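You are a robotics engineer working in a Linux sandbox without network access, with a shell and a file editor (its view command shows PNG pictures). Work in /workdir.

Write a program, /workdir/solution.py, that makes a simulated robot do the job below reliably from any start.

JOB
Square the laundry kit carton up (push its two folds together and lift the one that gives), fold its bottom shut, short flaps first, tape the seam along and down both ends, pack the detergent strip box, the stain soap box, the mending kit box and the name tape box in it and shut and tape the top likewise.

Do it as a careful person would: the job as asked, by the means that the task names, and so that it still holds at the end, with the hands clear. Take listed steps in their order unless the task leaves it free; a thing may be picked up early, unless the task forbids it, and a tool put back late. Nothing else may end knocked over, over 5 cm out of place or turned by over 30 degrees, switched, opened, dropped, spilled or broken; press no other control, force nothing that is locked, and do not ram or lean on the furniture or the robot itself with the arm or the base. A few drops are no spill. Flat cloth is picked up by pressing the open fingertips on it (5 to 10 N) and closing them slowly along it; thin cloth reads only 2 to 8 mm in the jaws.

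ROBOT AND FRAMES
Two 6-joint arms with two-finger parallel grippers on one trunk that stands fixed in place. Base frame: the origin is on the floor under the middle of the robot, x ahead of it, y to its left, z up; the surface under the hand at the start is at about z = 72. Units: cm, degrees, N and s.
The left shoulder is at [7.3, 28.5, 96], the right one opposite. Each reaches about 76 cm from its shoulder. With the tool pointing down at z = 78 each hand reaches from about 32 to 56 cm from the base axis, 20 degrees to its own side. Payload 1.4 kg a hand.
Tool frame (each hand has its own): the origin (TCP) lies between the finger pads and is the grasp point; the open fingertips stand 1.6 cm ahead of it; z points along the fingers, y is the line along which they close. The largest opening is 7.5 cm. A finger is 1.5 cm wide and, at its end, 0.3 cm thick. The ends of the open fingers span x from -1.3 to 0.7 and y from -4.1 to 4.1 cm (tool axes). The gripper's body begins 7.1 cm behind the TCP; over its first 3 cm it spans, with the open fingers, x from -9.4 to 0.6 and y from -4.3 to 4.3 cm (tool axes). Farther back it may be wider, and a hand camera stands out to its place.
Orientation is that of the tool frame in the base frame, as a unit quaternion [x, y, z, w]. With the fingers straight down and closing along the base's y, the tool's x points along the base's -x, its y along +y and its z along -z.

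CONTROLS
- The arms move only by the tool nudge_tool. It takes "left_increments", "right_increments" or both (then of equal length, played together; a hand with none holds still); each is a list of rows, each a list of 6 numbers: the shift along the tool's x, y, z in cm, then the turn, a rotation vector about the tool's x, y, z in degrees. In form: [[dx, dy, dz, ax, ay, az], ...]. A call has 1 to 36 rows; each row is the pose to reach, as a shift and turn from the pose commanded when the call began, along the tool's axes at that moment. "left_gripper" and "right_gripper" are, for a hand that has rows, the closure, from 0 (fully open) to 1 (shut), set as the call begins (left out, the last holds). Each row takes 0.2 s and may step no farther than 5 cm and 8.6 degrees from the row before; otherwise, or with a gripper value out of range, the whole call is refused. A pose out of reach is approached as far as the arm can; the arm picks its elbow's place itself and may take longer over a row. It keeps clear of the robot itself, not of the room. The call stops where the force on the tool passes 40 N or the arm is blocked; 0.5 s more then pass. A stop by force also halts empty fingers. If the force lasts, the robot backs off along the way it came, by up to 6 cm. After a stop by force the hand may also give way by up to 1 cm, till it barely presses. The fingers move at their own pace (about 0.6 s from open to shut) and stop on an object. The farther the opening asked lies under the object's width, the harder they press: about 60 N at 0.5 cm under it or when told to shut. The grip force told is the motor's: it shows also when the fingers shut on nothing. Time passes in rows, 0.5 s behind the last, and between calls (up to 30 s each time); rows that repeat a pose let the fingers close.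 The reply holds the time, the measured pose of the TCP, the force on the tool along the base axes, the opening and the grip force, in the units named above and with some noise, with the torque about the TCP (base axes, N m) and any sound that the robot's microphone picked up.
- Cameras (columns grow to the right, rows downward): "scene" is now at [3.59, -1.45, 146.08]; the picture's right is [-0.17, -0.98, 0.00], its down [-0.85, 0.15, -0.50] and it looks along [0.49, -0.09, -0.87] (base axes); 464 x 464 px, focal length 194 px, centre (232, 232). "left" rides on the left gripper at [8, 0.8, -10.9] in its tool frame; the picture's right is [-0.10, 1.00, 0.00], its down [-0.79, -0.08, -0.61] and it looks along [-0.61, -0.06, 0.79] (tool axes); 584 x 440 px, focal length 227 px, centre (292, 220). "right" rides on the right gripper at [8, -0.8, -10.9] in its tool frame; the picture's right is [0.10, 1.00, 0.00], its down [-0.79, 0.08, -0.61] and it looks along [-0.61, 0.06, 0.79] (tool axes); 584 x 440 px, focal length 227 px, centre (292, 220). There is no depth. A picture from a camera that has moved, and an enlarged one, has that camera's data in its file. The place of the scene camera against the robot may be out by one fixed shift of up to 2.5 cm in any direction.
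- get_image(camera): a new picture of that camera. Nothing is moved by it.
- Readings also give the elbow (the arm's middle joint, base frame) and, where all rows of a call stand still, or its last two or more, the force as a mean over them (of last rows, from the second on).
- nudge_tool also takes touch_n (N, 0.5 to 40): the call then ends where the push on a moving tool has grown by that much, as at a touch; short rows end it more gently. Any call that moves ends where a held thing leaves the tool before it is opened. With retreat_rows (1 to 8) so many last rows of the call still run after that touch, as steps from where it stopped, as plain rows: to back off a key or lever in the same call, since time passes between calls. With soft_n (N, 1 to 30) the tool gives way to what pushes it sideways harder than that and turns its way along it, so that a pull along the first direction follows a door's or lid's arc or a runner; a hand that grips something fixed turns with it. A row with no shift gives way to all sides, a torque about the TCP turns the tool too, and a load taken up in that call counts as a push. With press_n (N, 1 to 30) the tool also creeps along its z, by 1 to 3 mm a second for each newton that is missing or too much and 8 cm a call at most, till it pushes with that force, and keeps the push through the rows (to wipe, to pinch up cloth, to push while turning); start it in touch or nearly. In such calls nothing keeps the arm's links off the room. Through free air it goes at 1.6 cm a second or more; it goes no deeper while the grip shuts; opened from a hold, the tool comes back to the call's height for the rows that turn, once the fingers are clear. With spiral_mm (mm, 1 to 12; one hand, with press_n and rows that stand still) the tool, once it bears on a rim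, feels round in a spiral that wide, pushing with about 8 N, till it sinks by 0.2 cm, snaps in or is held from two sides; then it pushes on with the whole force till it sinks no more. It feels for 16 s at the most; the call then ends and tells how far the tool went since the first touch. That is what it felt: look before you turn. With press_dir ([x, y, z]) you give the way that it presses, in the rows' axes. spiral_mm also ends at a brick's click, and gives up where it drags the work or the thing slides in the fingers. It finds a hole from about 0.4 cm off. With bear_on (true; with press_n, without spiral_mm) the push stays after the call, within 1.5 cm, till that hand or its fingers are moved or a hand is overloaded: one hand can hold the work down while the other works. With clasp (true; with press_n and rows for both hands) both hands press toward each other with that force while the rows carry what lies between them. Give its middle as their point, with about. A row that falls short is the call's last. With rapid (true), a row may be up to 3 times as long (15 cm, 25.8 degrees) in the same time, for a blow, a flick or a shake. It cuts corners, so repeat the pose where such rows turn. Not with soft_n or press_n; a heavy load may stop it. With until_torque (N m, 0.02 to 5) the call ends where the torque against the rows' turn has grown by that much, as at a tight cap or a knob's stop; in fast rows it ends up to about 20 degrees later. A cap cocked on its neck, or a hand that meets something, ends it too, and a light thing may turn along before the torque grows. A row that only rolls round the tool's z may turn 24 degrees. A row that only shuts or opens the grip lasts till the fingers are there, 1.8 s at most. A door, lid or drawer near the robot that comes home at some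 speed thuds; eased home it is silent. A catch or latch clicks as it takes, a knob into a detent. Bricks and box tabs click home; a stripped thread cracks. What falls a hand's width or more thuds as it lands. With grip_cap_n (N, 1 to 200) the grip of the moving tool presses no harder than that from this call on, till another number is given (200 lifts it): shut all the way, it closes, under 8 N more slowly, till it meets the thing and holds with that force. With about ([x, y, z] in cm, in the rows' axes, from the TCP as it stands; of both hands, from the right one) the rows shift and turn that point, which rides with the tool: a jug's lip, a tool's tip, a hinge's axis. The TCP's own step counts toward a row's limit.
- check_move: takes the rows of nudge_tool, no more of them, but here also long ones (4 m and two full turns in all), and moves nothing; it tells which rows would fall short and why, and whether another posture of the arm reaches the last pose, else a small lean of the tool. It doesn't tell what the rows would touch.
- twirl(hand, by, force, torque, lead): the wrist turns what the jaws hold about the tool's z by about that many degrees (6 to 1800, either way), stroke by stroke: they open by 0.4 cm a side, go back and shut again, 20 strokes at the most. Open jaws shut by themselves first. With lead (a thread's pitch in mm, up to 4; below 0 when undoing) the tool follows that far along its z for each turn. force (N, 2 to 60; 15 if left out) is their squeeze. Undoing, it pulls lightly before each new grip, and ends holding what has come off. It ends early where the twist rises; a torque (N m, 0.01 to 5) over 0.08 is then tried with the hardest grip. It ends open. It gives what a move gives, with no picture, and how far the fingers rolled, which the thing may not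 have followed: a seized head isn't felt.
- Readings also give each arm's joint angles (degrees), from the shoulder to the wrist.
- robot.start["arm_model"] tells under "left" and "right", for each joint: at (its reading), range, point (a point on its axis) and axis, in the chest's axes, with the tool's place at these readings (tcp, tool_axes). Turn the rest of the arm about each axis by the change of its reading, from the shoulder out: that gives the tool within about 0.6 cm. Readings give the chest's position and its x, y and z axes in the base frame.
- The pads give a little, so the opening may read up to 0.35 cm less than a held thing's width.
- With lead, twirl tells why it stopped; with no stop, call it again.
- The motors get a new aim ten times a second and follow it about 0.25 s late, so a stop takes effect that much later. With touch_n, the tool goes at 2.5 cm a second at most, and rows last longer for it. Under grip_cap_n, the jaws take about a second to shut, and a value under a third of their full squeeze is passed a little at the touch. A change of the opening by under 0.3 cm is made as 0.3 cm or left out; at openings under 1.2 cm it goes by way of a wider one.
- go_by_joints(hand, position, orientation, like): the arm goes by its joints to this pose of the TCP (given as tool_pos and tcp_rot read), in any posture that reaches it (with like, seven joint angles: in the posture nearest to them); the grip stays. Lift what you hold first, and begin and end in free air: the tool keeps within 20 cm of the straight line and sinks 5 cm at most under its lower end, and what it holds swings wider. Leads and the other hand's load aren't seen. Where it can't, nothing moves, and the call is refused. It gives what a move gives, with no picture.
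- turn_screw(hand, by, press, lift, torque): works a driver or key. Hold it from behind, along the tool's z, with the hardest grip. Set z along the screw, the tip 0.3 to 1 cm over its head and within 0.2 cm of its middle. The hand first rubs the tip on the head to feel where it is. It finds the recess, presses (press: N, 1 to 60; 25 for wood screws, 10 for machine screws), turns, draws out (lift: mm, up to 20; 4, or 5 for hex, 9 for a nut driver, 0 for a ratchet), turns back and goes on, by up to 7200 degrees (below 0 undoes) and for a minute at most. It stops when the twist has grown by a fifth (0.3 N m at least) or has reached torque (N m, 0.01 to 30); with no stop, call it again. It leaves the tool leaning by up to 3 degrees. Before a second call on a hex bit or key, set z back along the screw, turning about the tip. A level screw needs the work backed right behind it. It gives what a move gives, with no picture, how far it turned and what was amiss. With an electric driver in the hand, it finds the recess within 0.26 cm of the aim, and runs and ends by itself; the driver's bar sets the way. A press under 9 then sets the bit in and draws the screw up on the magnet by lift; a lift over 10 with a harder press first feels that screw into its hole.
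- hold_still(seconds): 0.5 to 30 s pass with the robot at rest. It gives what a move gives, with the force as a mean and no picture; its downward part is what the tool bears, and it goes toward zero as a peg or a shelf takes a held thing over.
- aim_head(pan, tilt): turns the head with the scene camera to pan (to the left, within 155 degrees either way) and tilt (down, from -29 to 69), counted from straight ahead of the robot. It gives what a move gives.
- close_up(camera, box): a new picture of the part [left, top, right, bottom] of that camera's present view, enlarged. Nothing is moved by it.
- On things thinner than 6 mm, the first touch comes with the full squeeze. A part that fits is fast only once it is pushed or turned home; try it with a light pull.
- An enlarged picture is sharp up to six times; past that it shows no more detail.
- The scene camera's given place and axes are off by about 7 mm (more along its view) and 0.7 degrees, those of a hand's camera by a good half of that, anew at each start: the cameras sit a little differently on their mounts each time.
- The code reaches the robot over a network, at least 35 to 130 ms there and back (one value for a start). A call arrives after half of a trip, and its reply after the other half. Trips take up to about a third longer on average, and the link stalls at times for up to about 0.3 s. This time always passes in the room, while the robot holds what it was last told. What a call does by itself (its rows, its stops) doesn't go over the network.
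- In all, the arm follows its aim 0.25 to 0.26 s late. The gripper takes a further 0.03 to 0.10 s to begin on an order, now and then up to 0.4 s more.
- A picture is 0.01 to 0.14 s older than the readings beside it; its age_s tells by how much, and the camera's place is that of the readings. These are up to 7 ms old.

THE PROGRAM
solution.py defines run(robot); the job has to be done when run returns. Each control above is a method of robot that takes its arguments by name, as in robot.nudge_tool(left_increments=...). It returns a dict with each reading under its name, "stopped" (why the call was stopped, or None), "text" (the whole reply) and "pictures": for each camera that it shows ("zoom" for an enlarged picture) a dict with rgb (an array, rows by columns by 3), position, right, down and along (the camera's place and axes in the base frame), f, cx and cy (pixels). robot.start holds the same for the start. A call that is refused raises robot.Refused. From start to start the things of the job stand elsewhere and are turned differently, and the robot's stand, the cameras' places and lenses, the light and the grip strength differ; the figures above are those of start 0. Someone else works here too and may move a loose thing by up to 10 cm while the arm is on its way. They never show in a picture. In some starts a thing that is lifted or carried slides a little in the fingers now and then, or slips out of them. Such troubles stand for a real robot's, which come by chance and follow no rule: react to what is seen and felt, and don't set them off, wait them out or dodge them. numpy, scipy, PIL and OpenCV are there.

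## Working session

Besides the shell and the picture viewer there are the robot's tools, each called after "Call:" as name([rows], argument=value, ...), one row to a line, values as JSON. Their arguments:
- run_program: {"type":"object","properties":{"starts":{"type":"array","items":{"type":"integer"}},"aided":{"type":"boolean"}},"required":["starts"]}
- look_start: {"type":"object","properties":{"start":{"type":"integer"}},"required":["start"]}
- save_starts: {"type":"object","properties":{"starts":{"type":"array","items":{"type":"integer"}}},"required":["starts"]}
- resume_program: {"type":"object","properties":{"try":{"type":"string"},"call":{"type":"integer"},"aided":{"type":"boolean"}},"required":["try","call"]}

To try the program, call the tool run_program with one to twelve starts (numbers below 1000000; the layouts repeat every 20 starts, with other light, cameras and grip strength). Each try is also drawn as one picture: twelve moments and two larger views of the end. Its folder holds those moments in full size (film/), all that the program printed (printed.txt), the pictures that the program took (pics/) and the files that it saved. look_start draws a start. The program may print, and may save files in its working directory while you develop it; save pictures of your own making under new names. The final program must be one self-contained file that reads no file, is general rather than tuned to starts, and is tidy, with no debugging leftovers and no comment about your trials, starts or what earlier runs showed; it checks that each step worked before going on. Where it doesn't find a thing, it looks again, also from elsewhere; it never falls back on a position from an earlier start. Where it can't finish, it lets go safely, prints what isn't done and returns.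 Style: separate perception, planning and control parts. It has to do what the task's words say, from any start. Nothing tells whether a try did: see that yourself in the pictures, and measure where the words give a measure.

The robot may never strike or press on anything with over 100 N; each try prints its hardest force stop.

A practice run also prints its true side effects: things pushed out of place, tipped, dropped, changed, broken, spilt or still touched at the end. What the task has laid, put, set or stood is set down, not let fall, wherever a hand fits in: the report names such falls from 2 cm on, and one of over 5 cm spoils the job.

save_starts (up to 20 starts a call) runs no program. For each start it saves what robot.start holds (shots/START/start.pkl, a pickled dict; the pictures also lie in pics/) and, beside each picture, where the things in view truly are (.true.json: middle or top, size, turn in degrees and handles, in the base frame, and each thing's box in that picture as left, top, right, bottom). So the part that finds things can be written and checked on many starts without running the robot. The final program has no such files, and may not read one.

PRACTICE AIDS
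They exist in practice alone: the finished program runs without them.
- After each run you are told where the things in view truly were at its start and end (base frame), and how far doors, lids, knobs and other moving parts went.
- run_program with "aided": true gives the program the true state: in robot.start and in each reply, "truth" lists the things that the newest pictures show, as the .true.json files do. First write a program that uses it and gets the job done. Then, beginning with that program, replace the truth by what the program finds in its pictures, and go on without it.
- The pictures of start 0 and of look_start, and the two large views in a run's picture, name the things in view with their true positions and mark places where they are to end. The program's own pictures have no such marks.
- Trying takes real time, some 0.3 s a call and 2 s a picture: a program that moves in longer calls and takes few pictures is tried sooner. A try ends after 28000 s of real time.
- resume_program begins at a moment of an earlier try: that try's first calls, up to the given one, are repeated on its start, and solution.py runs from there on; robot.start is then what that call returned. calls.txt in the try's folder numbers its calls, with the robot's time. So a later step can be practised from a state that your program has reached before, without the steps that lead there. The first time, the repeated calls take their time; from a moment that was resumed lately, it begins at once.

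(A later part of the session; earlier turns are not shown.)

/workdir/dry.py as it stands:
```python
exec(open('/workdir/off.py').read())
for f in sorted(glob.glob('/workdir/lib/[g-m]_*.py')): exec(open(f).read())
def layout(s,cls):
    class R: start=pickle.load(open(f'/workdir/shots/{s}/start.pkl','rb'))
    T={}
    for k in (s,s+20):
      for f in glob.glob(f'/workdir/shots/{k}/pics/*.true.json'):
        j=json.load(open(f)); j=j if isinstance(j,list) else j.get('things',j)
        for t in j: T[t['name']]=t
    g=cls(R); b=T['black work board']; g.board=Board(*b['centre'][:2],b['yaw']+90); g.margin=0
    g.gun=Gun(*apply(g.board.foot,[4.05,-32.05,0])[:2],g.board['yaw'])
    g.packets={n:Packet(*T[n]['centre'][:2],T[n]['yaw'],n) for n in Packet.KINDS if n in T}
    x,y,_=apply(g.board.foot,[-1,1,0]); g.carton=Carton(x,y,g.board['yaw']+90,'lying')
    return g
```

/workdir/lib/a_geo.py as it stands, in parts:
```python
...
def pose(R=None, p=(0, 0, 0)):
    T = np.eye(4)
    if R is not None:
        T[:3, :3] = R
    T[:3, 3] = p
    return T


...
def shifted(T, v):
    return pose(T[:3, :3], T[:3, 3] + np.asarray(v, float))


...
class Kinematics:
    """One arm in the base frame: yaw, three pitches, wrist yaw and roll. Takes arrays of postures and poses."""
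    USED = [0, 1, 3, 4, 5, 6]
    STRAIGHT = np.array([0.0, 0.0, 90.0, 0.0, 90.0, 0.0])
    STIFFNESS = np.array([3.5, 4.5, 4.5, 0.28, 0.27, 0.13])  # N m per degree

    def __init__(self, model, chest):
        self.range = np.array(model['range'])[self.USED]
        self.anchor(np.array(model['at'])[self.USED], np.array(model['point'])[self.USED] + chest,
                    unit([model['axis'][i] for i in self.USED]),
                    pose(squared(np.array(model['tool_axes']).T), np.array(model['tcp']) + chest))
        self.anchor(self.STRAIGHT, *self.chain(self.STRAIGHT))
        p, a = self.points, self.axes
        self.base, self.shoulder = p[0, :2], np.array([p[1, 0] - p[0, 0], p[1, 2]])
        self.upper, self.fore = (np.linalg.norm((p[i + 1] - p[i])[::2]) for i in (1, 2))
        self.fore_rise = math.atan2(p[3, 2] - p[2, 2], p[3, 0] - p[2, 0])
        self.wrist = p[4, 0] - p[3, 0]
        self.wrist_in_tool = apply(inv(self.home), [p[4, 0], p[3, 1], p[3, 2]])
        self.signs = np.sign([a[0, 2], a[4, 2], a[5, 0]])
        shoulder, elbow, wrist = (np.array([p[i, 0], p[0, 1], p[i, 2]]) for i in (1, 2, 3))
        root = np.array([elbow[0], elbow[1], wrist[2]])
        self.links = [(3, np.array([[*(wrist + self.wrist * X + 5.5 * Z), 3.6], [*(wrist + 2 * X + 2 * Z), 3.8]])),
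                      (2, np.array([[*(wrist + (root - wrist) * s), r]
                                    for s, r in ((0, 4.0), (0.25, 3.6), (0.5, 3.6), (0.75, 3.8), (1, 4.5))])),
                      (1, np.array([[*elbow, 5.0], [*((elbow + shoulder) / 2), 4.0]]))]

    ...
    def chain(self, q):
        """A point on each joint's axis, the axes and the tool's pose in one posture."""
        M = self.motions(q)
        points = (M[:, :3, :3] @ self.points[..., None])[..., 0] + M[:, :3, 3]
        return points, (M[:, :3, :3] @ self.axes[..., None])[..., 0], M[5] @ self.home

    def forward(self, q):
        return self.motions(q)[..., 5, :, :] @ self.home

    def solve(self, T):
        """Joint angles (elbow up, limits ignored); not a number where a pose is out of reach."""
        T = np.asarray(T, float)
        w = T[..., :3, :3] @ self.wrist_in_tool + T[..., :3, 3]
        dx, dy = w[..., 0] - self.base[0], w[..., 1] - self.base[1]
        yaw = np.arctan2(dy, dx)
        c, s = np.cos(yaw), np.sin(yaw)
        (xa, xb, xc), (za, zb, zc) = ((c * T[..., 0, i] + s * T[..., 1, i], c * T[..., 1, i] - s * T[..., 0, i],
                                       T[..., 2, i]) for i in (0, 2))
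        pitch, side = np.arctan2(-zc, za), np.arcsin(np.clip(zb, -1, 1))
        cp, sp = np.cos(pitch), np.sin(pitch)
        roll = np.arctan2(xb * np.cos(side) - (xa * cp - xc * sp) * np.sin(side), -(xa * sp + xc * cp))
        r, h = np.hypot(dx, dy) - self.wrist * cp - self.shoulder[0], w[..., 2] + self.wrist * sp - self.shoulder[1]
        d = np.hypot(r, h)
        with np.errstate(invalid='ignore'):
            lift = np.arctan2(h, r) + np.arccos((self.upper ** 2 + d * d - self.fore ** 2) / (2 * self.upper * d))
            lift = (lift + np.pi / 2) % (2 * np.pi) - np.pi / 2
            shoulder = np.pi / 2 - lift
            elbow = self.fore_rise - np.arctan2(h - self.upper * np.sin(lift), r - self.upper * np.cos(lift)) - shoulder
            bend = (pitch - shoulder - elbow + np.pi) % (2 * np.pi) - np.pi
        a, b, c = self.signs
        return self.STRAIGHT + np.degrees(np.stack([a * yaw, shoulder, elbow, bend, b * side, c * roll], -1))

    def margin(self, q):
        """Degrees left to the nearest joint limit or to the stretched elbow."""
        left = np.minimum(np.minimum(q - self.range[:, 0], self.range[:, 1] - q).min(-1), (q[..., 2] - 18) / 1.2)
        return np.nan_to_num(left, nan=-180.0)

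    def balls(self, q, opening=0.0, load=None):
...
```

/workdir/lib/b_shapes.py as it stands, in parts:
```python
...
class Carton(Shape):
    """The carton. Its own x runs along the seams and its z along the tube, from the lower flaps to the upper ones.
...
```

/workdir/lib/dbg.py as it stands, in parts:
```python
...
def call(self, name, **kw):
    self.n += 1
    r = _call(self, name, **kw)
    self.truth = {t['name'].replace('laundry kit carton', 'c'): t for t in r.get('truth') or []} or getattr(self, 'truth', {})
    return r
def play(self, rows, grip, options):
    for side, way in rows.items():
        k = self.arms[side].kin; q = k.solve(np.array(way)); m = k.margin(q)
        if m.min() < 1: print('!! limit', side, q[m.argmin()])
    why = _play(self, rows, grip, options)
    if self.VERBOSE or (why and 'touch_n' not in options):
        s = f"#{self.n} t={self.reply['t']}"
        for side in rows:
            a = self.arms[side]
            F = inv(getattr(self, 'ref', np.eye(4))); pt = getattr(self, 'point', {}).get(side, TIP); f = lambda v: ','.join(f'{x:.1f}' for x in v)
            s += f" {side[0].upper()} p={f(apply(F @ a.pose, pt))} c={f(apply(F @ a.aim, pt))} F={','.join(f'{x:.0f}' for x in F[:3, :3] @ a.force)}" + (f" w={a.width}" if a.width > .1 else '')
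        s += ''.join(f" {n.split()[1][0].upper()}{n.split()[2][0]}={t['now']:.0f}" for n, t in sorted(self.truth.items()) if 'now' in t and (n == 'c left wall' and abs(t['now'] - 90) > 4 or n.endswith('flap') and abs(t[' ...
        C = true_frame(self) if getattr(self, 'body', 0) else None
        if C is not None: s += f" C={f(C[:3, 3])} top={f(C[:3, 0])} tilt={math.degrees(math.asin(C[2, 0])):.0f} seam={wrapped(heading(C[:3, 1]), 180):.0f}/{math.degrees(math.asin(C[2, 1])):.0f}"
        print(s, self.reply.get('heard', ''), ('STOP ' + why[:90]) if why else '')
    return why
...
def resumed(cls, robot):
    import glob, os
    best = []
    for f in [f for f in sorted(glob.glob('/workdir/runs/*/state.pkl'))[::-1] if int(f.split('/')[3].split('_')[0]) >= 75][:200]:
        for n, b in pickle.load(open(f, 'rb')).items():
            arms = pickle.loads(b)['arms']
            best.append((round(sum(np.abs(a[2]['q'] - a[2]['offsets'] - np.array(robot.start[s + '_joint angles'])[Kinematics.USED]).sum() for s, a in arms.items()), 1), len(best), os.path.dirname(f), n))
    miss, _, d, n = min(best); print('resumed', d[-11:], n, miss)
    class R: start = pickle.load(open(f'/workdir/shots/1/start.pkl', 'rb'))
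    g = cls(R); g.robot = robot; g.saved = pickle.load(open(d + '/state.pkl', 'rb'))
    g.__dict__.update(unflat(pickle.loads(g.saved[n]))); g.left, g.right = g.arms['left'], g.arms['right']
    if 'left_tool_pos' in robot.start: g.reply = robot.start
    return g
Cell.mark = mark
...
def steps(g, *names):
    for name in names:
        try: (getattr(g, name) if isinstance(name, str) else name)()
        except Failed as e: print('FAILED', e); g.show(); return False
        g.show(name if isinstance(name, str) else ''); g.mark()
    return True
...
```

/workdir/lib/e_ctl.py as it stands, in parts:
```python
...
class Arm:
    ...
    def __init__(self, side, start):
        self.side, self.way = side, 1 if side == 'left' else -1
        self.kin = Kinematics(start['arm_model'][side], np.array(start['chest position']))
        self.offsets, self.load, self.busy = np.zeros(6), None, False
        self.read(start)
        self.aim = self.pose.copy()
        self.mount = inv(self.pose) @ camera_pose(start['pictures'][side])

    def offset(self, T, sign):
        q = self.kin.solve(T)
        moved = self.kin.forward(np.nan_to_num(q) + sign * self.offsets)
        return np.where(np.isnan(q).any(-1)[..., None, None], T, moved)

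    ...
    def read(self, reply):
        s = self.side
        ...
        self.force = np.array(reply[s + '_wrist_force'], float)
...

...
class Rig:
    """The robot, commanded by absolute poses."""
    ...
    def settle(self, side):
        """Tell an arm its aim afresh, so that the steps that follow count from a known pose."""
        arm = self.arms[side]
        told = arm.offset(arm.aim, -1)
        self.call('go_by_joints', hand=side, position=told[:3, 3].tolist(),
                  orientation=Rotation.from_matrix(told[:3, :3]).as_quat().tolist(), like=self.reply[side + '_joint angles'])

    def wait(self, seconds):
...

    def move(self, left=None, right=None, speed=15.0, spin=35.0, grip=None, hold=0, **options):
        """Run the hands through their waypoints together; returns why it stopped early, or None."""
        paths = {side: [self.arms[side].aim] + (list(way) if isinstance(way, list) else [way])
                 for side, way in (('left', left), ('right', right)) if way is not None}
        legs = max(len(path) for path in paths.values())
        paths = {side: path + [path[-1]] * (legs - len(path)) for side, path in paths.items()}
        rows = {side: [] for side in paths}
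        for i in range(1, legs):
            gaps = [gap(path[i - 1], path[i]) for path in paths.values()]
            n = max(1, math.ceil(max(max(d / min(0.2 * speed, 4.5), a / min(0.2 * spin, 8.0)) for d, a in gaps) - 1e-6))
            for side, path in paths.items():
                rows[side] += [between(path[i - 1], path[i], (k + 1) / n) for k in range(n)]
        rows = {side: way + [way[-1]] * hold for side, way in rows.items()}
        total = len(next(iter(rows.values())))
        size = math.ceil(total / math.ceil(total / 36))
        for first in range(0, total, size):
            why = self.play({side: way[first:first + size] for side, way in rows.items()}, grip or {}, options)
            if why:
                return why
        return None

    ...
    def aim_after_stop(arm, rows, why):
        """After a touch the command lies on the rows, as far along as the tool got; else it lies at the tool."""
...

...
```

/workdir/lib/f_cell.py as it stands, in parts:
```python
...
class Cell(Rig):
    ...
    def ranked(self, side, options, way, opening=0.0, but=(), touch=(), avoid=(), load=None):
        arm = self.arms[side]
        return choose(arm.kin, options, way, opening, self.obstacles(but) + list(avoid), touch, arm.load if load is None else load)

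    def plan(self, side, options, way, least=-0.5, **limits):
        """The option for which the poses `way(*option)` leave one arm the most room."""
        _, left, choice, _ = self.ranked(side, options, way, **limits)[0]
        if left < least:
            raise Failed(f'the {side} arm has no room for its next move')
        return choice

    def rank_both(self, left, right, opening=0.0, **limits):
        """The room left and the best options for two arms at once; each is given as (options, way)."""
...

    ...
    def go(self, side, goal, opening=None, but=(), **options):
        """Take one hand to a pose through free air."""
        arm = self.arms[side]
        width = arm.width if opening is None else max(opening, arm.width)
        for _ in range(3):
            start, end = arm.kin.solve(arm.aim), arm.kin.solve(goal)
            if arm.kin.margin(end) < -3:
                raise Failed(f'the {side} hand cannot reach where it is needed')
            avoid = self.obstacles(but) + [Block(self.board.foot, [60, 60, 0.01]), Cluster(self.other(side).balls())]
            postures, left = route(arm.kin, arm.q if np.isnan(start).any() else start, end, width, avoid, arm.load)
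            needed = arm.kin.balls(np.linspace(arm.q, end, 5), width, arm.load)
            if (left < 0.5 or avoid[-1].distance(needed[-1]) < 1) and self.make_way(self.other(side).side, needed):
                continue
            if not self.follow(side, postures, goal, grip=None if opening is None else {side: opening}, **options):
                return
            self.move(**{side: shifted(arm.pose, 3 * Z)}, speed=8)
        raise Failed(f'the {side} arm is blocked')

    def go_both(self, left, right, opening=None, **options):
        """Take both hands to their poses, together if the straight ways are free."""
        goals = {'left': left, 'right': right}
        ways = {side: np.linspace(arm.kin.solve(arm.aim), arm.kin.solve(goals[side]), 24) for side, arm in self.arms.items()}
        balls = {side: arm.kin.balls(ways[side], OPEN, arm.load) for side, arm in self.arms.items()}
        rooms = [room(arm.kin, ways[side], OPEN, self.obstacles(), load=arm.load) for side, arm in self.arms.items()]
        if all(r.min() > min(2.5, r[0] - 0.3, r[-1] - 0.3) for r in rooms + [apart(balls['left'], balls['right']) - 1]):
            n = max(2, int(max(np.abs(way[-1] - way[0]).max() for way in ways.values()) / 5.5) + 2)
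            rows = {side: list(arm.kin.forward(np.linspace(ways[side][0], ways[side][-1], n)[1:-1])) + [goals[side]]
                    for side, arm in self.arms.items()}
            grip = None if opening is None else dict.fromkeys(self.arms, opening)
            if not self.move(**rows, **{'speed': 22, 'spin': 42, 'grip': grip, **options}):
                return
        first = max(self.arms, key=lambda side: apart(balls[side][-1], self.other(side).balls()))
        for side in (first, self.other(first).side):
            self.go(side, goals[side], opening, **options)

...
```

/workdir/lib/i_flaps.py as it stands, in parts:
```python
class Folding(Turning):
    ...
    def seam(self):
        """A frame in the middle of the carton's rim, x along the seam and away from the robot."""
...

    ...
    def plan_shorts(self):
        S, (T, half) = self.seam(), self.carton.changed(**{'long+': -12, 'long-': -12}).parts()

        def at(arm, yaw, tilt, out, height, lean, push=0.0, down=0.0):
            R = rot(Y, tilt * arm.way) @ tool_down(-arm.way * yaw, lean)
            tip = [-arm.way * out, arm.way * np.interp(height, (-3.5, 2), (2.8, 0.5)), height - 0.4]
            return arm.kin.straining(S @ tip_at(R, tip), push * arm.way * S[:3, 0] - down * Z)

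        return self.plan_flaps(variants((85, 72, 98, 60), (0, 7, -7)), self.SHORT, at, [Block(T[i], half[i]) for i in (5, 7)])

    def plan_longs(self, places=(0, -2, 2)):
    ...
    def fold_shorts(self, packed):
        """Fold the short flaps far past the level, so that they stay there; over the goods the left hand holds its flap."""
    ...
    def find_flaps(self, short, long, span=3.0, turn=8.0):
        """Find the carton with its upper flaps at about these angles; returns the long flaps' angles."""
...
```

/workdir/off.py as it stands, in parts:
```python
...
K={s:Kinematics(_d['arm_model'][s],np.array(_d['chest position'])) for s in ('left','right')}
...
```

```bash
cd /workdir; python3 - <<'E'
s=open('lib/a_geo.py').read()
s=s.replace("""        self.range = np.array(model['range'])[self.USED]
""","""        self.range = np.array(model['range'], float)[self.USED]
        self.range[2, 0] = self.STRETCHED
""")
s=s.replace("""    STIFFNESS = np.array(""","""    STRETCHED = 37.5  # the elbow's least angle
    STIFFNESS = np.array(""")
s=s.replace('''    def solve(self, T):
        """Joint angles (elbow up, limits ignored); not a number where a pose is out of reach."""''','''    def solve(self, T, farthest=np.inf):
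        """Joint angles (elbow up, limits ignored); not a number where a pose is out of reach."""''')
s=s.replace("""        d = np.hypot(r, h)
        with np.errstate""","""        d = np.minimum(np.hypot(r, h), farthest)
        r, h = r * d / np.hypot(r, h), h * d / np.hypot(r, h)
        with np.errstate""")
s=s.replace('''        """Degrees left to the nearest joint limit or to the stretched elbow."""
        left = np.minimum(np.minimum(q - self.range[:, 0], self.range[:, 1] - q).min(-1), (q[..., 2] - 18) / 1.2)
        return np.nan_to_num(left, nan=-180.0)
''','''        """Degrees left to the nearest joint limit."""
        return np.nan_to_num(np.minimum(q - self.range[:, 0], self.range[:, 1] - q).min(-1), nan=-180.0)

    def reachable(self, T):
        """Poses, each replaced by one near it if it lies beyond the arm's limits."""
        points = self.chain([0, 0, self.range[2, 0] + 1, 0, 90, 0])[0]
        q = np.clip(self.solve(T, np.linalg.norm((points[3] - points[1])[::2])), self.range[:, 0] + 1, self.range[:, 1] - 1)
        return np.where(((self.margin(self.solve(T)) > 1) | np.isnan(q).any(-1))[..., None, None], T, self.forward(np.nan_to_num(q)))
''')
open('lib/a_geo.py','w').write(s)
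s=open('lib/e_ctl.py').read()
s=s.replace("self.offsets, self.load, self.busy = np.zeros(6), None, False","self.offsets, self.load, self.busy, self.astray = np.zeros(6), None, False, False")
s=s.replace('''        arm = self.arms[side]
        told = arm.offset(arm.aim, -1)
        self.call('go_by_joints', hand=side, position=told[:3, 3].tolist(),
                  orientation=Rotation.from_matrix(told[:3, :3]).as_quat().tolist(), like=self.reply[side + '_joint angles'])
''','''        arm = self.arms[side]
        if arm.astray:
            aim = arm.kin.reachable(shifted(arm.pose, 0.5 * Z))
            told = arm.offset(aim, -1)
            try:
                self.call('go_by_joints', hand=side, position=told[:3, 3].tolist(),
                          orientation=Rotation.from_matrix(told[:3, :3]).as_quat().tolist(), like=self.reply[side + '_joint angles'])
                arm.aim, arm.astray = aim, False
            except self.robot.Refused:
                arm.aim = arm.pose.copy()
''')
s=s.replace('''"""Tell an arm its aim afresh, so that the steps that follow count from a known pose."""''','''"""After a stop, tell an arm in free air its aim afresh, so that the steps that follow count from a known pose."""''')
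s=s.replace('''        paths = {side: [self.arms[side].aim] + (list(way) if isinstance(way, list) else [way])
''','''        paths = {side: [self.arms[side].aim, *self.arms[side].kin.reachable(np.reshape(way, (-1, 4, 4)))]
''')
s=s.replace('''        for side, way in rows.items():
            arm = self.arms[side]
            if any(side in key for key in short):
                arm.aim = arm.pose.copy()
            elif reply['stopped']:
                arm.aim = self.aim_after_stop(arm, [arm.aim] + way, reply['stopped'])
''','''        if short:
            self.wait(0.6)
        for side, way in rows.items():
            arm = self.arms[side]
            if any(side in key for key in short):
                arm.aim, arm.astray = arm.pose.copy(), True
            elif reply['stopped']:
                arm.aim, arm.astray = self.aim_after_stop(arm, [arm.aim] + way, reply['stopped']), True
''')
open('lib/e_ctl.py','w').write(s)
s=open('lib/f_cell.py').read()
s=s.replace('''        for _ in range(3):
            start, end = arm.kin.solve(arm.aim), arm.kin.solve(goal)
''','''        for _ in range(3):
            self.settle(side)
            start, end = arm.kin.solve(arm.aim), arm.kin.solve(goal)
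''')
s=s.replace('''        goals = {'left': left, 'right': right}
        ways = {side: np.linspace(''','''        goals = {'left': left, 'right': right}
        for side in goals:
            self.settle(side)
        ways = {side: np.linspace(''')
open('lib/f_cell.py','w').write(s)
s=open('lib/dbg.py').read()
s=s.replace("g.left, g.right = g.arms['left'], g.arms['right']\n","g.left, g.right = g.arms['left'], g.arms['right']\n    for a in g.arms.values(): a.kin.range[2, 0] = Kinematics.STRETCHED + a.offsets[2]; a.__dict__.setdefault('astray', False)\n")
s=s.replace("""        k = self.arms[side].kin; q = k.solve(np.array(way)); m = k.margin(q)
        if m.min() < 1: print('!! limit', side, q[m.argmin()])""","""        k = self.arms[side].kin; q = k.solve(np.array(way)); m = k.margin(q)
        if m.min() < 1.1: print('!! limit', side, q[m.argmin()].round())""")
open('lib/dbg.py','w').write(s)
E
cat > t.py <<'E'
exec(open('dry.py').read())
class D(Folding):
    def plan_both(s,l,r,**k):
        x=s.rank_both(l,r,**k); print(f'{x[0]:.1f} {x[1]} {x[2]}',end=' | '); return x[1:]
k=K['right']; T=k.forward([20,50,45,40,90,0]); T=np.array([shifted(T,X*d) for d in (0,1,3,8)]); print(k.solve(k.reachable(T)), k.reachable(T)[:,:3,3]-T[:,:3,3], k.solve(k.reachable(T[3])))
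g=layout(17,D)
for p in ((36.5,-9),(38.5,-9),(34,-11),(34,-6),(32,-9)):
  for st,azs in (('stilts',(10,-10)),('upright',(-30,-45))):
    for az in azs:
        g.carton=Carton(*p,az,st); print(p,st,az,end=' | '); g.plan_shorts(); g.plan_longs(); print()
E
python3 t.py
```

```text
[[20.   49.98 45.02 40.   90.01  0.  ]
 [19.64 53.58 38.53 42.89 89.75 -0.25]
 [18.94 54.44 38.53 42.04 89.26 -0.75]
 [17.39 56.35 38.53 40.15 88.16 -1.84]] [[ 0.    0.    0.  ]
 [-0.13 -0.05 -0.05]
 [-1.63 -0.56 -0.74]
 [-5.57 -1.74 -2.3 ]] [17.39 56.35 38.53 40.15 88.16 -1.84]
(36.5, -9) stilts 10 | 1.1 (85, 0) (85, 7) | 2.7 (80, 2) (50, -2) | 
(36.5, -9) stilts -10 | 1.2 (85, 0) (85, 0) | 2.9 (65, -2) (80, 2) | 
(36.5, -9) upright -30 | 1.2 (85, 0) (85, 0) | 2.9 (65, -2) (80, 2) | 
(36.5, -9) upright -45 | 1.2 (85, 0) (85, 0) | 2.7 (50, -2) (80, 2) | 
(38.5, -9) stilts 10 | 0.9 (85, 0) (72, 7) | 2.7 (80, 2) (50, -2) | 
(38.5, -9) stilts -10 | 1.2 (85, 0) (85, 0) | 2.9 (65, -2) (80, 2) | 
(38.5, -9) upright -30 | 1.2 (85, 0) (85, 0) | 2.9 (65, -2) (80, 2) | 
(38.5, -9) upright -45 | 1.2 (85, 0) (85, 0) | 2.7 (50, -2) (80, 2) | 
(34, -11) stilts 10 | 1.1 (85, 0) (85, 7) | 2.7 (80, 2) (50, -2) | 
(34, -11) stilts -10 | 1.2 (85, 0) (85, 0) | 2.9 (80, 2) (65, -2) | 
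(34, -11) upright -30 | 1.2 (85, 0) (85, 0) | 2.9 (65, -2) (80, 2) | 
(34, -11) upright -45 | 1.2 (85, 0) (85, 0) | 2.8 (50, -2) (95, 2) | 
(34, -6) stilts 10 | 1.1 (85, 0) (85, 7) | 2.9 (80, 2) (65, -2) | 
(34, -6) stilts -10 | 1.2 (85, 0) (85, 0) | 2.9 (65, -2) (80, 2) | 
(34, -6) upright -30 | 1.2 (85, 0) (85, 0) | 2.9 (65, -2) (80, 2) | 
(34, -6) upright -45 | 1.2 (85, 0) (85, 0) | 2.8 (50, -2) (95, 2) | 
(32, -9) stilts 10 | 1.2 (85, 0) (85, 0) | 2.7 (80, 2) (50, -2) | 
(32, -9) stilts -10 | 1.2 (85, 0) (85, 0) | 2.9 (80, 2) (65, -2) | 
(32, -9) upright -30 | 1.2 (85, 0) (85, 0) | 3.0 (65, -2) (95, 2) | 
(32, -9) upright -45 | 1.2 (85, 0) (85, 0) | 2.6 (65, -2) (95, 2) | 
```

```bash
cd /workdir; cat > lib/x3.py <<'E'
def run(robot):
    g=resumed(Folding,robot); Rig.VERBOSE=Rig.SPLIT=True; g.ref=g.seam()
    steps(g,lambda: g.fold_shorts(False),g.fold_longs,lambda: g.find_flaps(88,52))
E
sed -i 's/variants((85, 72, 98, 60), (0, 7, -7))/variants((85, 72, 98, 60), (0, 7, -7, 14))/' lib/i_flaps.py
./mk a_ b_ c_ d_ e_ f_ g_ h_ i_ dbg x3
```

```text
(no output)
```

Call:
resume_program(try="079_start37", call=60, aided=true)

```text
start 37: the program ran to its end; ended at 213 s after 29 calls; force stops 1, the hardest at 44 N; side effects: none; picture: runs/084_start37/film.png
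truly, at the start (base frame, cm): laundry kit carton middle [33.6, 5.5, 73.1], turned -89.0 degrees; detergent strip box middle [47.8, 25.0, 74.3], turned 145.0 degrees; laundry kit carton inside top [29.1, 5.4, 80.7], turned -89.0 degrees; stain soap box middle [36.9, 30.1, 74.4], turned -92.0 degrees; mending kit box middle [29.0, 27.9, 74.0], turned -86.0 degrees; name tape box middle [23.6, 39.0, 74.1], turned 78.0 degrees; laundry kit carton back bottom flap middle [25.0, -9.7, 74.0], turned to 0.0 degrees (shut 90.0, open 0.0); laundry kit carton front bottom flap middle [24.7, 5.3, 73.1], turned to 0.0 degrees (shut 90.0, open 0.0); laundry kit carton back wall middle [33.9, -9.5, 74.0], turned to 178.0 degrees (shut 90.0, open 0.0); black work board middle [34.8, -3.0, 72.4], turned -89.0 degrees; laundry kit carton left bottom flap middle [25.0, 8.8, 73.7], turned to 0.0 degrees (shut 90.0, open 0.0); laundry kit carton left wall middle [33.5, 9.0, 73.7], turned to 2.0 degrees (shut 90.0, open 0.0); laundry kit carton back top flap middle [42.8, -9.3, 74.0], turned to 0.0 degrees (shut 90.0, open 0.0); laundry kit carton front top flap middle [42.4, 5.7, 73.1], turned to 0.0 degrees (shut 90.0, open 0.0); laundry kit carton left top flap middle [42.0, 9.2, 73.7], turned to 0.0 degrees (shut 90.0, open 0.0); red tape gun middle [35.9, -35.9, 75.8], turned 1.0 degrees
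truly, at the end (base frame, cm): laundry kit carton middle [37.2, 2.1, 85.5], turned 176.0 degrees; detergent strip box middle [47.8, 25.0, 74.3], turned 145.0 degrees; laundry kit carton inside top [36.7, -5.5, 90.0], turned 176.0 degrees; stain soap box middle [37.0, 30.1, 74.4], turned -92.0 degrees; mending kit box middle [29.0, 27.9, 74.0], turned -86.0 degrees; name tape box middle [23.6, 39.0, 74.1], turned 78.0 degrees; laundry kit carton front bottom flap middle [37.2, 2.0, 94.4], turned to 1.4 degrees (shut 90.0, open 0.0); laundry kit carton back bottom flap middle [36.2, -13.6, 94.3], turned to -5.3 degrees (shut 90.0, open 0.0); laundry kit carton right bottom flap middle [28.2, -5.0, 93.0], turned to 43.5 degrees (shut 90.0, open 0.0); laundry kit carton right wall middle [25.6, -4.8, 85.5], turned to 90.3 degrees (shut 90.0, open 0.0); laundry kit carton back wall middle [36.3, -13.2, 85.5], turned to 89.7 degrees (shut 90.0, open 0.0); laundry kit carton left bottom flap middle [46.5, -6.2, 93.7], turned to 22.2 degrees (shut 90.0, open 0.0); laundry kit carton right top flap middle [25.5, -4.7, 77.0], turned to -1.3 degrees (shut 90.0, open 0.0); laundry kit carton front top flap middle [37.2, 2.2, 76.7], turned to -0.4 degrees (shut 90.0, open 0.0); laundry kit carton back top flap middle [36.3, -12.6, 76.6], turned to 9.1 degrees (shut 90.0, open 0.0); red tape gun middle [36.0, -35.9, 75.8], turned 1.0 degrees
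truly, parts that move: laundry kit carton back bottom flap turns from 90 (shut) to 0 (open) degrees: 0 at the start, -27.3 to 2.8 on the way, -5.3 at the end; laundry kit carton front bottom flap turns from 90 (shut) to 0 (open) degrees: 0 at the start, -4.2 to 2.8 on the way, 1.4 at the end; laundry kit carton back wall turns from 90 (shut) to 0 (open) degrees: 178 at the start, 89.7 to 178 on the way, 89.7 at the end; laundry kit carton left bottom flap turns from 90 (shut) to 0 (open) degrees: 0 at the start, 0 to 43.1 on the way, 22.2 at the end; laundry kit carton left wall turns from 90 (shut) to 0 (open) degrees: 2 at the start, 2 to 90.3 on the way, 90.3 at the end; laundry kit carton back top flap turns from 90 (shut) to 0 (open) degrees: 0 at the start, 0 to 19.6 on the way, 9.1 at the end; laundry kit carton front top flap turns from 90 (shut) to 0 (open) degrees: 0 at the start, -1.6 to 4.4 on the way, -0.4 at the end; laundry kit carton left top flap turns from 90 (shut) to 0 (open) degrees: 0 at the start, 0 to 1 on the way, 1 at the end
-0.1 c=7.0,-1.3,-0.4 F=10,-1,0 Bb=-24 Bt=6 Lb=40 Lw=83 Rb=76 C=38.0,-8.0,85.6 top=-0.0,0.0,-1.0 tilt=-90 seam=8/-0  
#74 t=191.7 L p=-7.7,1.1,2.4 c=-7.0,0.5,3.6 F=-1,-0,2 R p=8.1,-0.2,3.2 c=7.0,-0.5,3.6 F=3,-0,1 Bb=-17 Lb=30 Lw=81 Rb=61 C=36.9,-7.1,85.5 top=0.0,0.0,-1.0 tilt=-90 seam=4/0  
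#75 t=193.4 L p=-7.0,0.9,9.4 c=-7.0,0.5,10.6 F=1,-2,-0 R p=6.9,-0.4,9.8 c=7.0,-0.5,10.6 F=1,1,0 Bb=-17 Lb=22 Lw=81 Rb=44 C=36.8,-7.2,85.5 top=0.0,0.0,-1.0 tilt=-90 seam=4/0  
#75 t=193  true[36.8 -7.2 85.5] seam4 top[ 0.  0. -1.] Bb=-17 Ft=2 Lb=22 Lw=81 Rb=44 Rw=81 | [37.6 -7.4 85.6] 8 spread=94
  pair 2.9 ((80, 2), (65, -2))
#78 t=197.7 L p=2.0,12.0,11.1 c=2.0,12.0,11.0 F=-1,1,0 Bb=-17 Bt=6 Lb=22 Lw=81 Rb=44 C=36.8,-7.1,85.5 top=-0.0,0.0,-1.0 tilt=-90 seam=3/0  
#79 t=199.9 R p=-1.8,-12.0,10.9 c=-2.0,-12.0,11.0 F=-0,0,-1 Bb=-17 Bt=6 Lb=22 Lw=81 Rb=44 C=36.8,-7.1,85.5 top=-0.0,0.0,-1.0 tilt=-90 seam=3/0  
#80 t=201.7 L p=1.9,11.6,6.2 c=2.0,11.5,6.3 F=-2,1,-0 R p=-2.1,-11.5,6.4 c=-2.0,-11.5,6.3 F=-1,0,1 Bb=-17 Bt=6 Lb=22 Lw=81 Rb=44 C=36.8,-7.1,85.5 top=-0.0,0.0,-1.0 tilt=-90 seam=3/0  
#81 t=203.1 L p=2.1,8.5,6.1 c=2.0,8.5,6.0 F=-1,2,0 R p=-2.0,-8.9,6.1 c=-2.0,-8.5,6.0 F=-3,-3,4 Bb=-7 Bt=5 Ft=4 Lb=22 Lw=81 Rb=44 C=36.7,-6.7,85.5 top=-0.0,0.0,-1.0 tilt=-90 seam=3/-0  
#82 t=204.2 L p=2.0,8.3,5.9 c=2.1,6.3,5.7 F=0,9,16 R p=-2.0,-8.3,5.9 c=-2.0,-6.5,5.5 F=-4,-12,20 Bb=-5 Bt=5 Ft=4 Lb=22 Lw=82 Rb=44 C=36.8,-6.7,85.5 top=-0.0,0.0,-1.0 tilt=-90 seam=2/-0  
#83 t=205.6 L p=2.3,7.4,5.6 c=2.1,5.0,5.3 F=-1,12,17 R p=-2.0,-7.5,5.4 c=-2.0,-5.2,5.1 F=-5,-14,21 Bt=16 Lb=22 Rb=44 C=36.8,-6.5,85.4 top=0.0,0.0,-1.0 tilt=-89 seam=-4/-0  
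#84 t=207.3 L p=2.1,10.0,6.1 c=2.0,10.0,6.0 F=-0,-0,-0 R p=-2.1,-10.1,5.9 c=-2.0,-10.0,6.0 F=-0,0,0 Bb=-5 Bt=9 Lb=22 Rb=44 C=36.8,-5.5,85.5 top=-0.0,0.0,-1.0 tilt=-90 seam=-4/-0  
#85 t=208.6 L p=2.2,11.0,11.8 c=2.0,11.0,12.0 F=-0,-1,-0 R p=-2.0,-11.0,11.9 c=-2.0,-11.0,12.0 F=0,0,0 Bb=-5 Bt=9 Lb=22 Rb=44 C=36.8,-5.5,85.5 top=-0.0,0.0,-1.0 tilt=-90 seam=-4/-0  
#85 t=209  true[36.8 -5.5 85.5] seam-4 top[-0.  0. -1.] Bb=-5 Bt=9 Lb=22 Lw=90 Rb=44 Rw=90 | [37.6 -7.4 85.6] 8 spread=94
#86 t=212.3 L p=-10.3,18.9,15.2 c=-10.4,18.9,15.3 F=0,-1,1 w=7.51 R p=-17.6,-14.4,14.7 c=-17.5,-14.5,14.7 F=-0,0,1 w=7.51 Bb=-5 Bt=9 Lb=22 Rb=44 C=36.7,-5.5,85.5 top=0.0,0.0,-1.0 tilt=-90 seam=-4/0  
  fit Carton 0.76 3
  fit Carton 0.76 3
#89 t=212  true[36.7 -5.5 85.5] seam-4 top[ 0.    0.01 -1.  ] Bb=-5 Bt=9 Lb=22 Rb=44 Rw=90 | [36.4 -6.  85.6] -4 short+=88 short-=88 long-=-6
```

```bash
cd /workdir; head -16 runs/084_start37/printed.txt | cut -c1-190; cat runs/084_start37/calls.txt | sed -n 61,76p | cut -c1-60 | tr '\n' ';'; ls runs/084_start37/film
```

```text
resumed 079_start37 60 0.0
  pair 0.9 ((85, 0), (72, 7))
#61 t=154.7 L p=-14.1,0.6,8.8 c=-14.0,0.5,9.1 F=-0,1,-1 R p=14.2,0.2,9.5 c=14.0,-0.5,9.1 F=-2,-0,-1 Bb=-12 Lw=85 C=38.0,-7.0,85.5 top=-0.0,0.0,-1.0 tilt=-90 seam=8/-0  
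#62 t=156.3 L p=-13.8,0.5,4.5 c=-13.8,0.5,4.6 F=0,0,1 R p=13.7,-0.2,4.7 c=13.8,-0.5,4.6 F=3,1,-1 Bb=-12 Lw=85 C=38.0,-7.0,85.5 top=0.0,0.0,-1.0 tilt=-90 seam=8/0  
#63 t=157.4 L p=-12.0,0.3,4.4 c=-11.8,0.5,4.6 F=-1,1,-1 R p=12.1,-0.1,4.9 c=11.8,-0.5,4.6 F=3,1,1 Bb=-12 Lb=4 Lw=84 C=37.9,-7.1,85.5 top=0.0,0.0,-1.0 tilt=-90 seam=7/0  
#64 t=158.6 L p=-10.6,0.3,4.3 c=-9.5,0.5,4.6 F=-4,2,-0 R p=10.6,-0.1,5.0 c=9.5,-0.5,4.4 F=4,0,2 Bb=-12 Lb=13 Lw=82 Rb=10 C=37.8,-7.1,85.5 top=-0.0,-0.0,-1.0 tilt=-90 seam=7/-0  
#65 t=159.7 L p=-9.2,0.1,3.5 c=-7.5,0.5,3.5 F=-7,1,5 R p=9.0,0.0,4.3 c=7.5,-0.5,3.3 F=3,1,6 Bb=-12 Lb=25 Lw=82 Rb=27 C=37.8,-7.1,85.5 top=-0.0,-0.0,-1.0 tilt=-90 seam=6/-0  
#66 t=160.9 L p=-9.1,-0.1,2.8 c=-9.1,-0.1,2.8 F=-2,-1,3 R p=9.9,0.0,4.1 c=9.9,0.0,4.1 F=1,0,1 Bb=-12 Lb=23 Lw=81 Rb=37 C=37.8,-7.1,85.5 top=-0.0,0.0,-1.0 tilt=-90 seam=7/-0  STOP stopped in 
#67 t=163.9 L p=-8.3,-0.1,-0.3 c=-7.0,2.2,-2.4 F=-8,2,26 R p=10.3,-1.3,-0.2 c=7.0,-2.2,-2.3 F=5,-1,9 Bb=-24 Bt=3 Fb=-4 Lb=40 Lw=82 Rb=73 C=37.9,-7.5,85.5 top=-0.0,0.0,-1.0 tilt=-90 seam=7/-0
#68 t=165.1 L p=-8.4,-1.0,-0.8 c=-8.0,2.9,-3.9 F=-7,4,36 R p=10.4,-2.7,-1.4 c=8.2,-2.7,-3.5 F=-0,-6,23 Bb=-27 Bt=12 Fb=-4 Lb=40 Lw=82 Rb=75 C=38.1,-8.7,85.4 top=-0.0,0.0,-1.0 tilt=-90 seam=7
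#69 t=166.3 L p=-8.4,-1.9,-1.1 c=-9.4,3.0,-4.6 F=-5,4,37 R p=10.7,-3.7,-2.2 c=9.7,-2.7,-4.1 F=-3,-6,27 Bb=-27 Bt=20 Fb=-4 Lb=39 Lw=82 Rb=75 C=38.3,-9.6,85.2 top=-0.0,0.0,-1.0 tilt=-90 seam=7
#70 t=167.1 L p=-8.5,-3.0,0.2 c=-8.5,-3.0,0.2 F=-2,5,17 R p=11.1,-4.1,-1.3 c=11.1,-4.1,-1.3 F=-2,-1,15 Bb=-26 Bt=19 Fb=-4 Lb=40 Lw=82 Rb=75 C=38.3,-9.8,85.3 top=-0.0,0.0,-1.0 tilt=-89 seam=7
#72 t=189.2 L p=-8.2,-2.2,-0.9 c=-7.4,2.6,-3.4 F=-8,-3,31 R p=10.8,-4.0,-1.8 c=7.4,-2.6,-3.4 F=-1,-4,23 Bb=-25 Bt=19 Fb=-4 Lb=43 Lw=82 Rb=76 C=38.4,-9.8,85.3 top=-0.0,0.0,-1.0 tilt=-89 seam=
#73 t=190.4 L p=-8.3,-0.7,0.4 c=-7.0,1.3,-0.4 F=-5,-1,16 R p=10.6,-1.7,-0.1 c=7.0,-1.3,-0.4 F=10,-1,0 Bb=-24 Bt=6 Lb=40 Lw=83 Rb=76 C=38.0,-8.0,85.6 top=-0.0,0.0,-1.0 tilt=-90 seam=8/-0  
#74 t=191.7 L p=-7.7,1.1,2.4 c=-7.0,0.5,3.6 F=-1,-0,2 R p=8.1,-0.2,3.2 c=7.0,-0.5,3.6 F=3,-0,1 Bb=-17 Lb=30 Lw=81 Rb=61 C=36.9,-7.1,85.5 top=0.0,0.0,-1.0 tilt=-90 seam=4/0  
#75 t=193.4 L p=-7.0,0.9,9.4 c=-7.0,0.5,10.6 F=1,-2,-0 R p=6.9,-0.4,9.8 c=7.0,-0.5,10.6 F=1,1,0 Bb=-17 Lb=22 Lw=81 Rb=44 C=36.8,-7.2,85.5 top=0.0,0.0,-1.0 tilt=-90 seam=4/0  
61 154.7 s nudge_tool;62 156.3 s nudge_tool;63 157.4 s nudge_tool;64 158.6 s nudge_tool;65 159.7 s nudge_tool;66 160.9 s nudge_tool;67 163.9 s nudge_tool;68 165.1 s nudge_tool;69 166.3 s nudge_tool;70 167.1 s nudge_tool;71 187.7 s hold_still;72 189.2 s nudge_tool;73 190.4 s nudge_tool;74 191.7 s nudge_tool;75 193.4 s nudge_tool;76 194.2 s go_by_joints;00_151s.png
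01_151s.png
02_160s.png
03_160s.png
04_188s.png
05_188s.png
06_198s.png
07_198s.png
08_209s.png
09_209s.png
10_213s.png
11_213s.png
```

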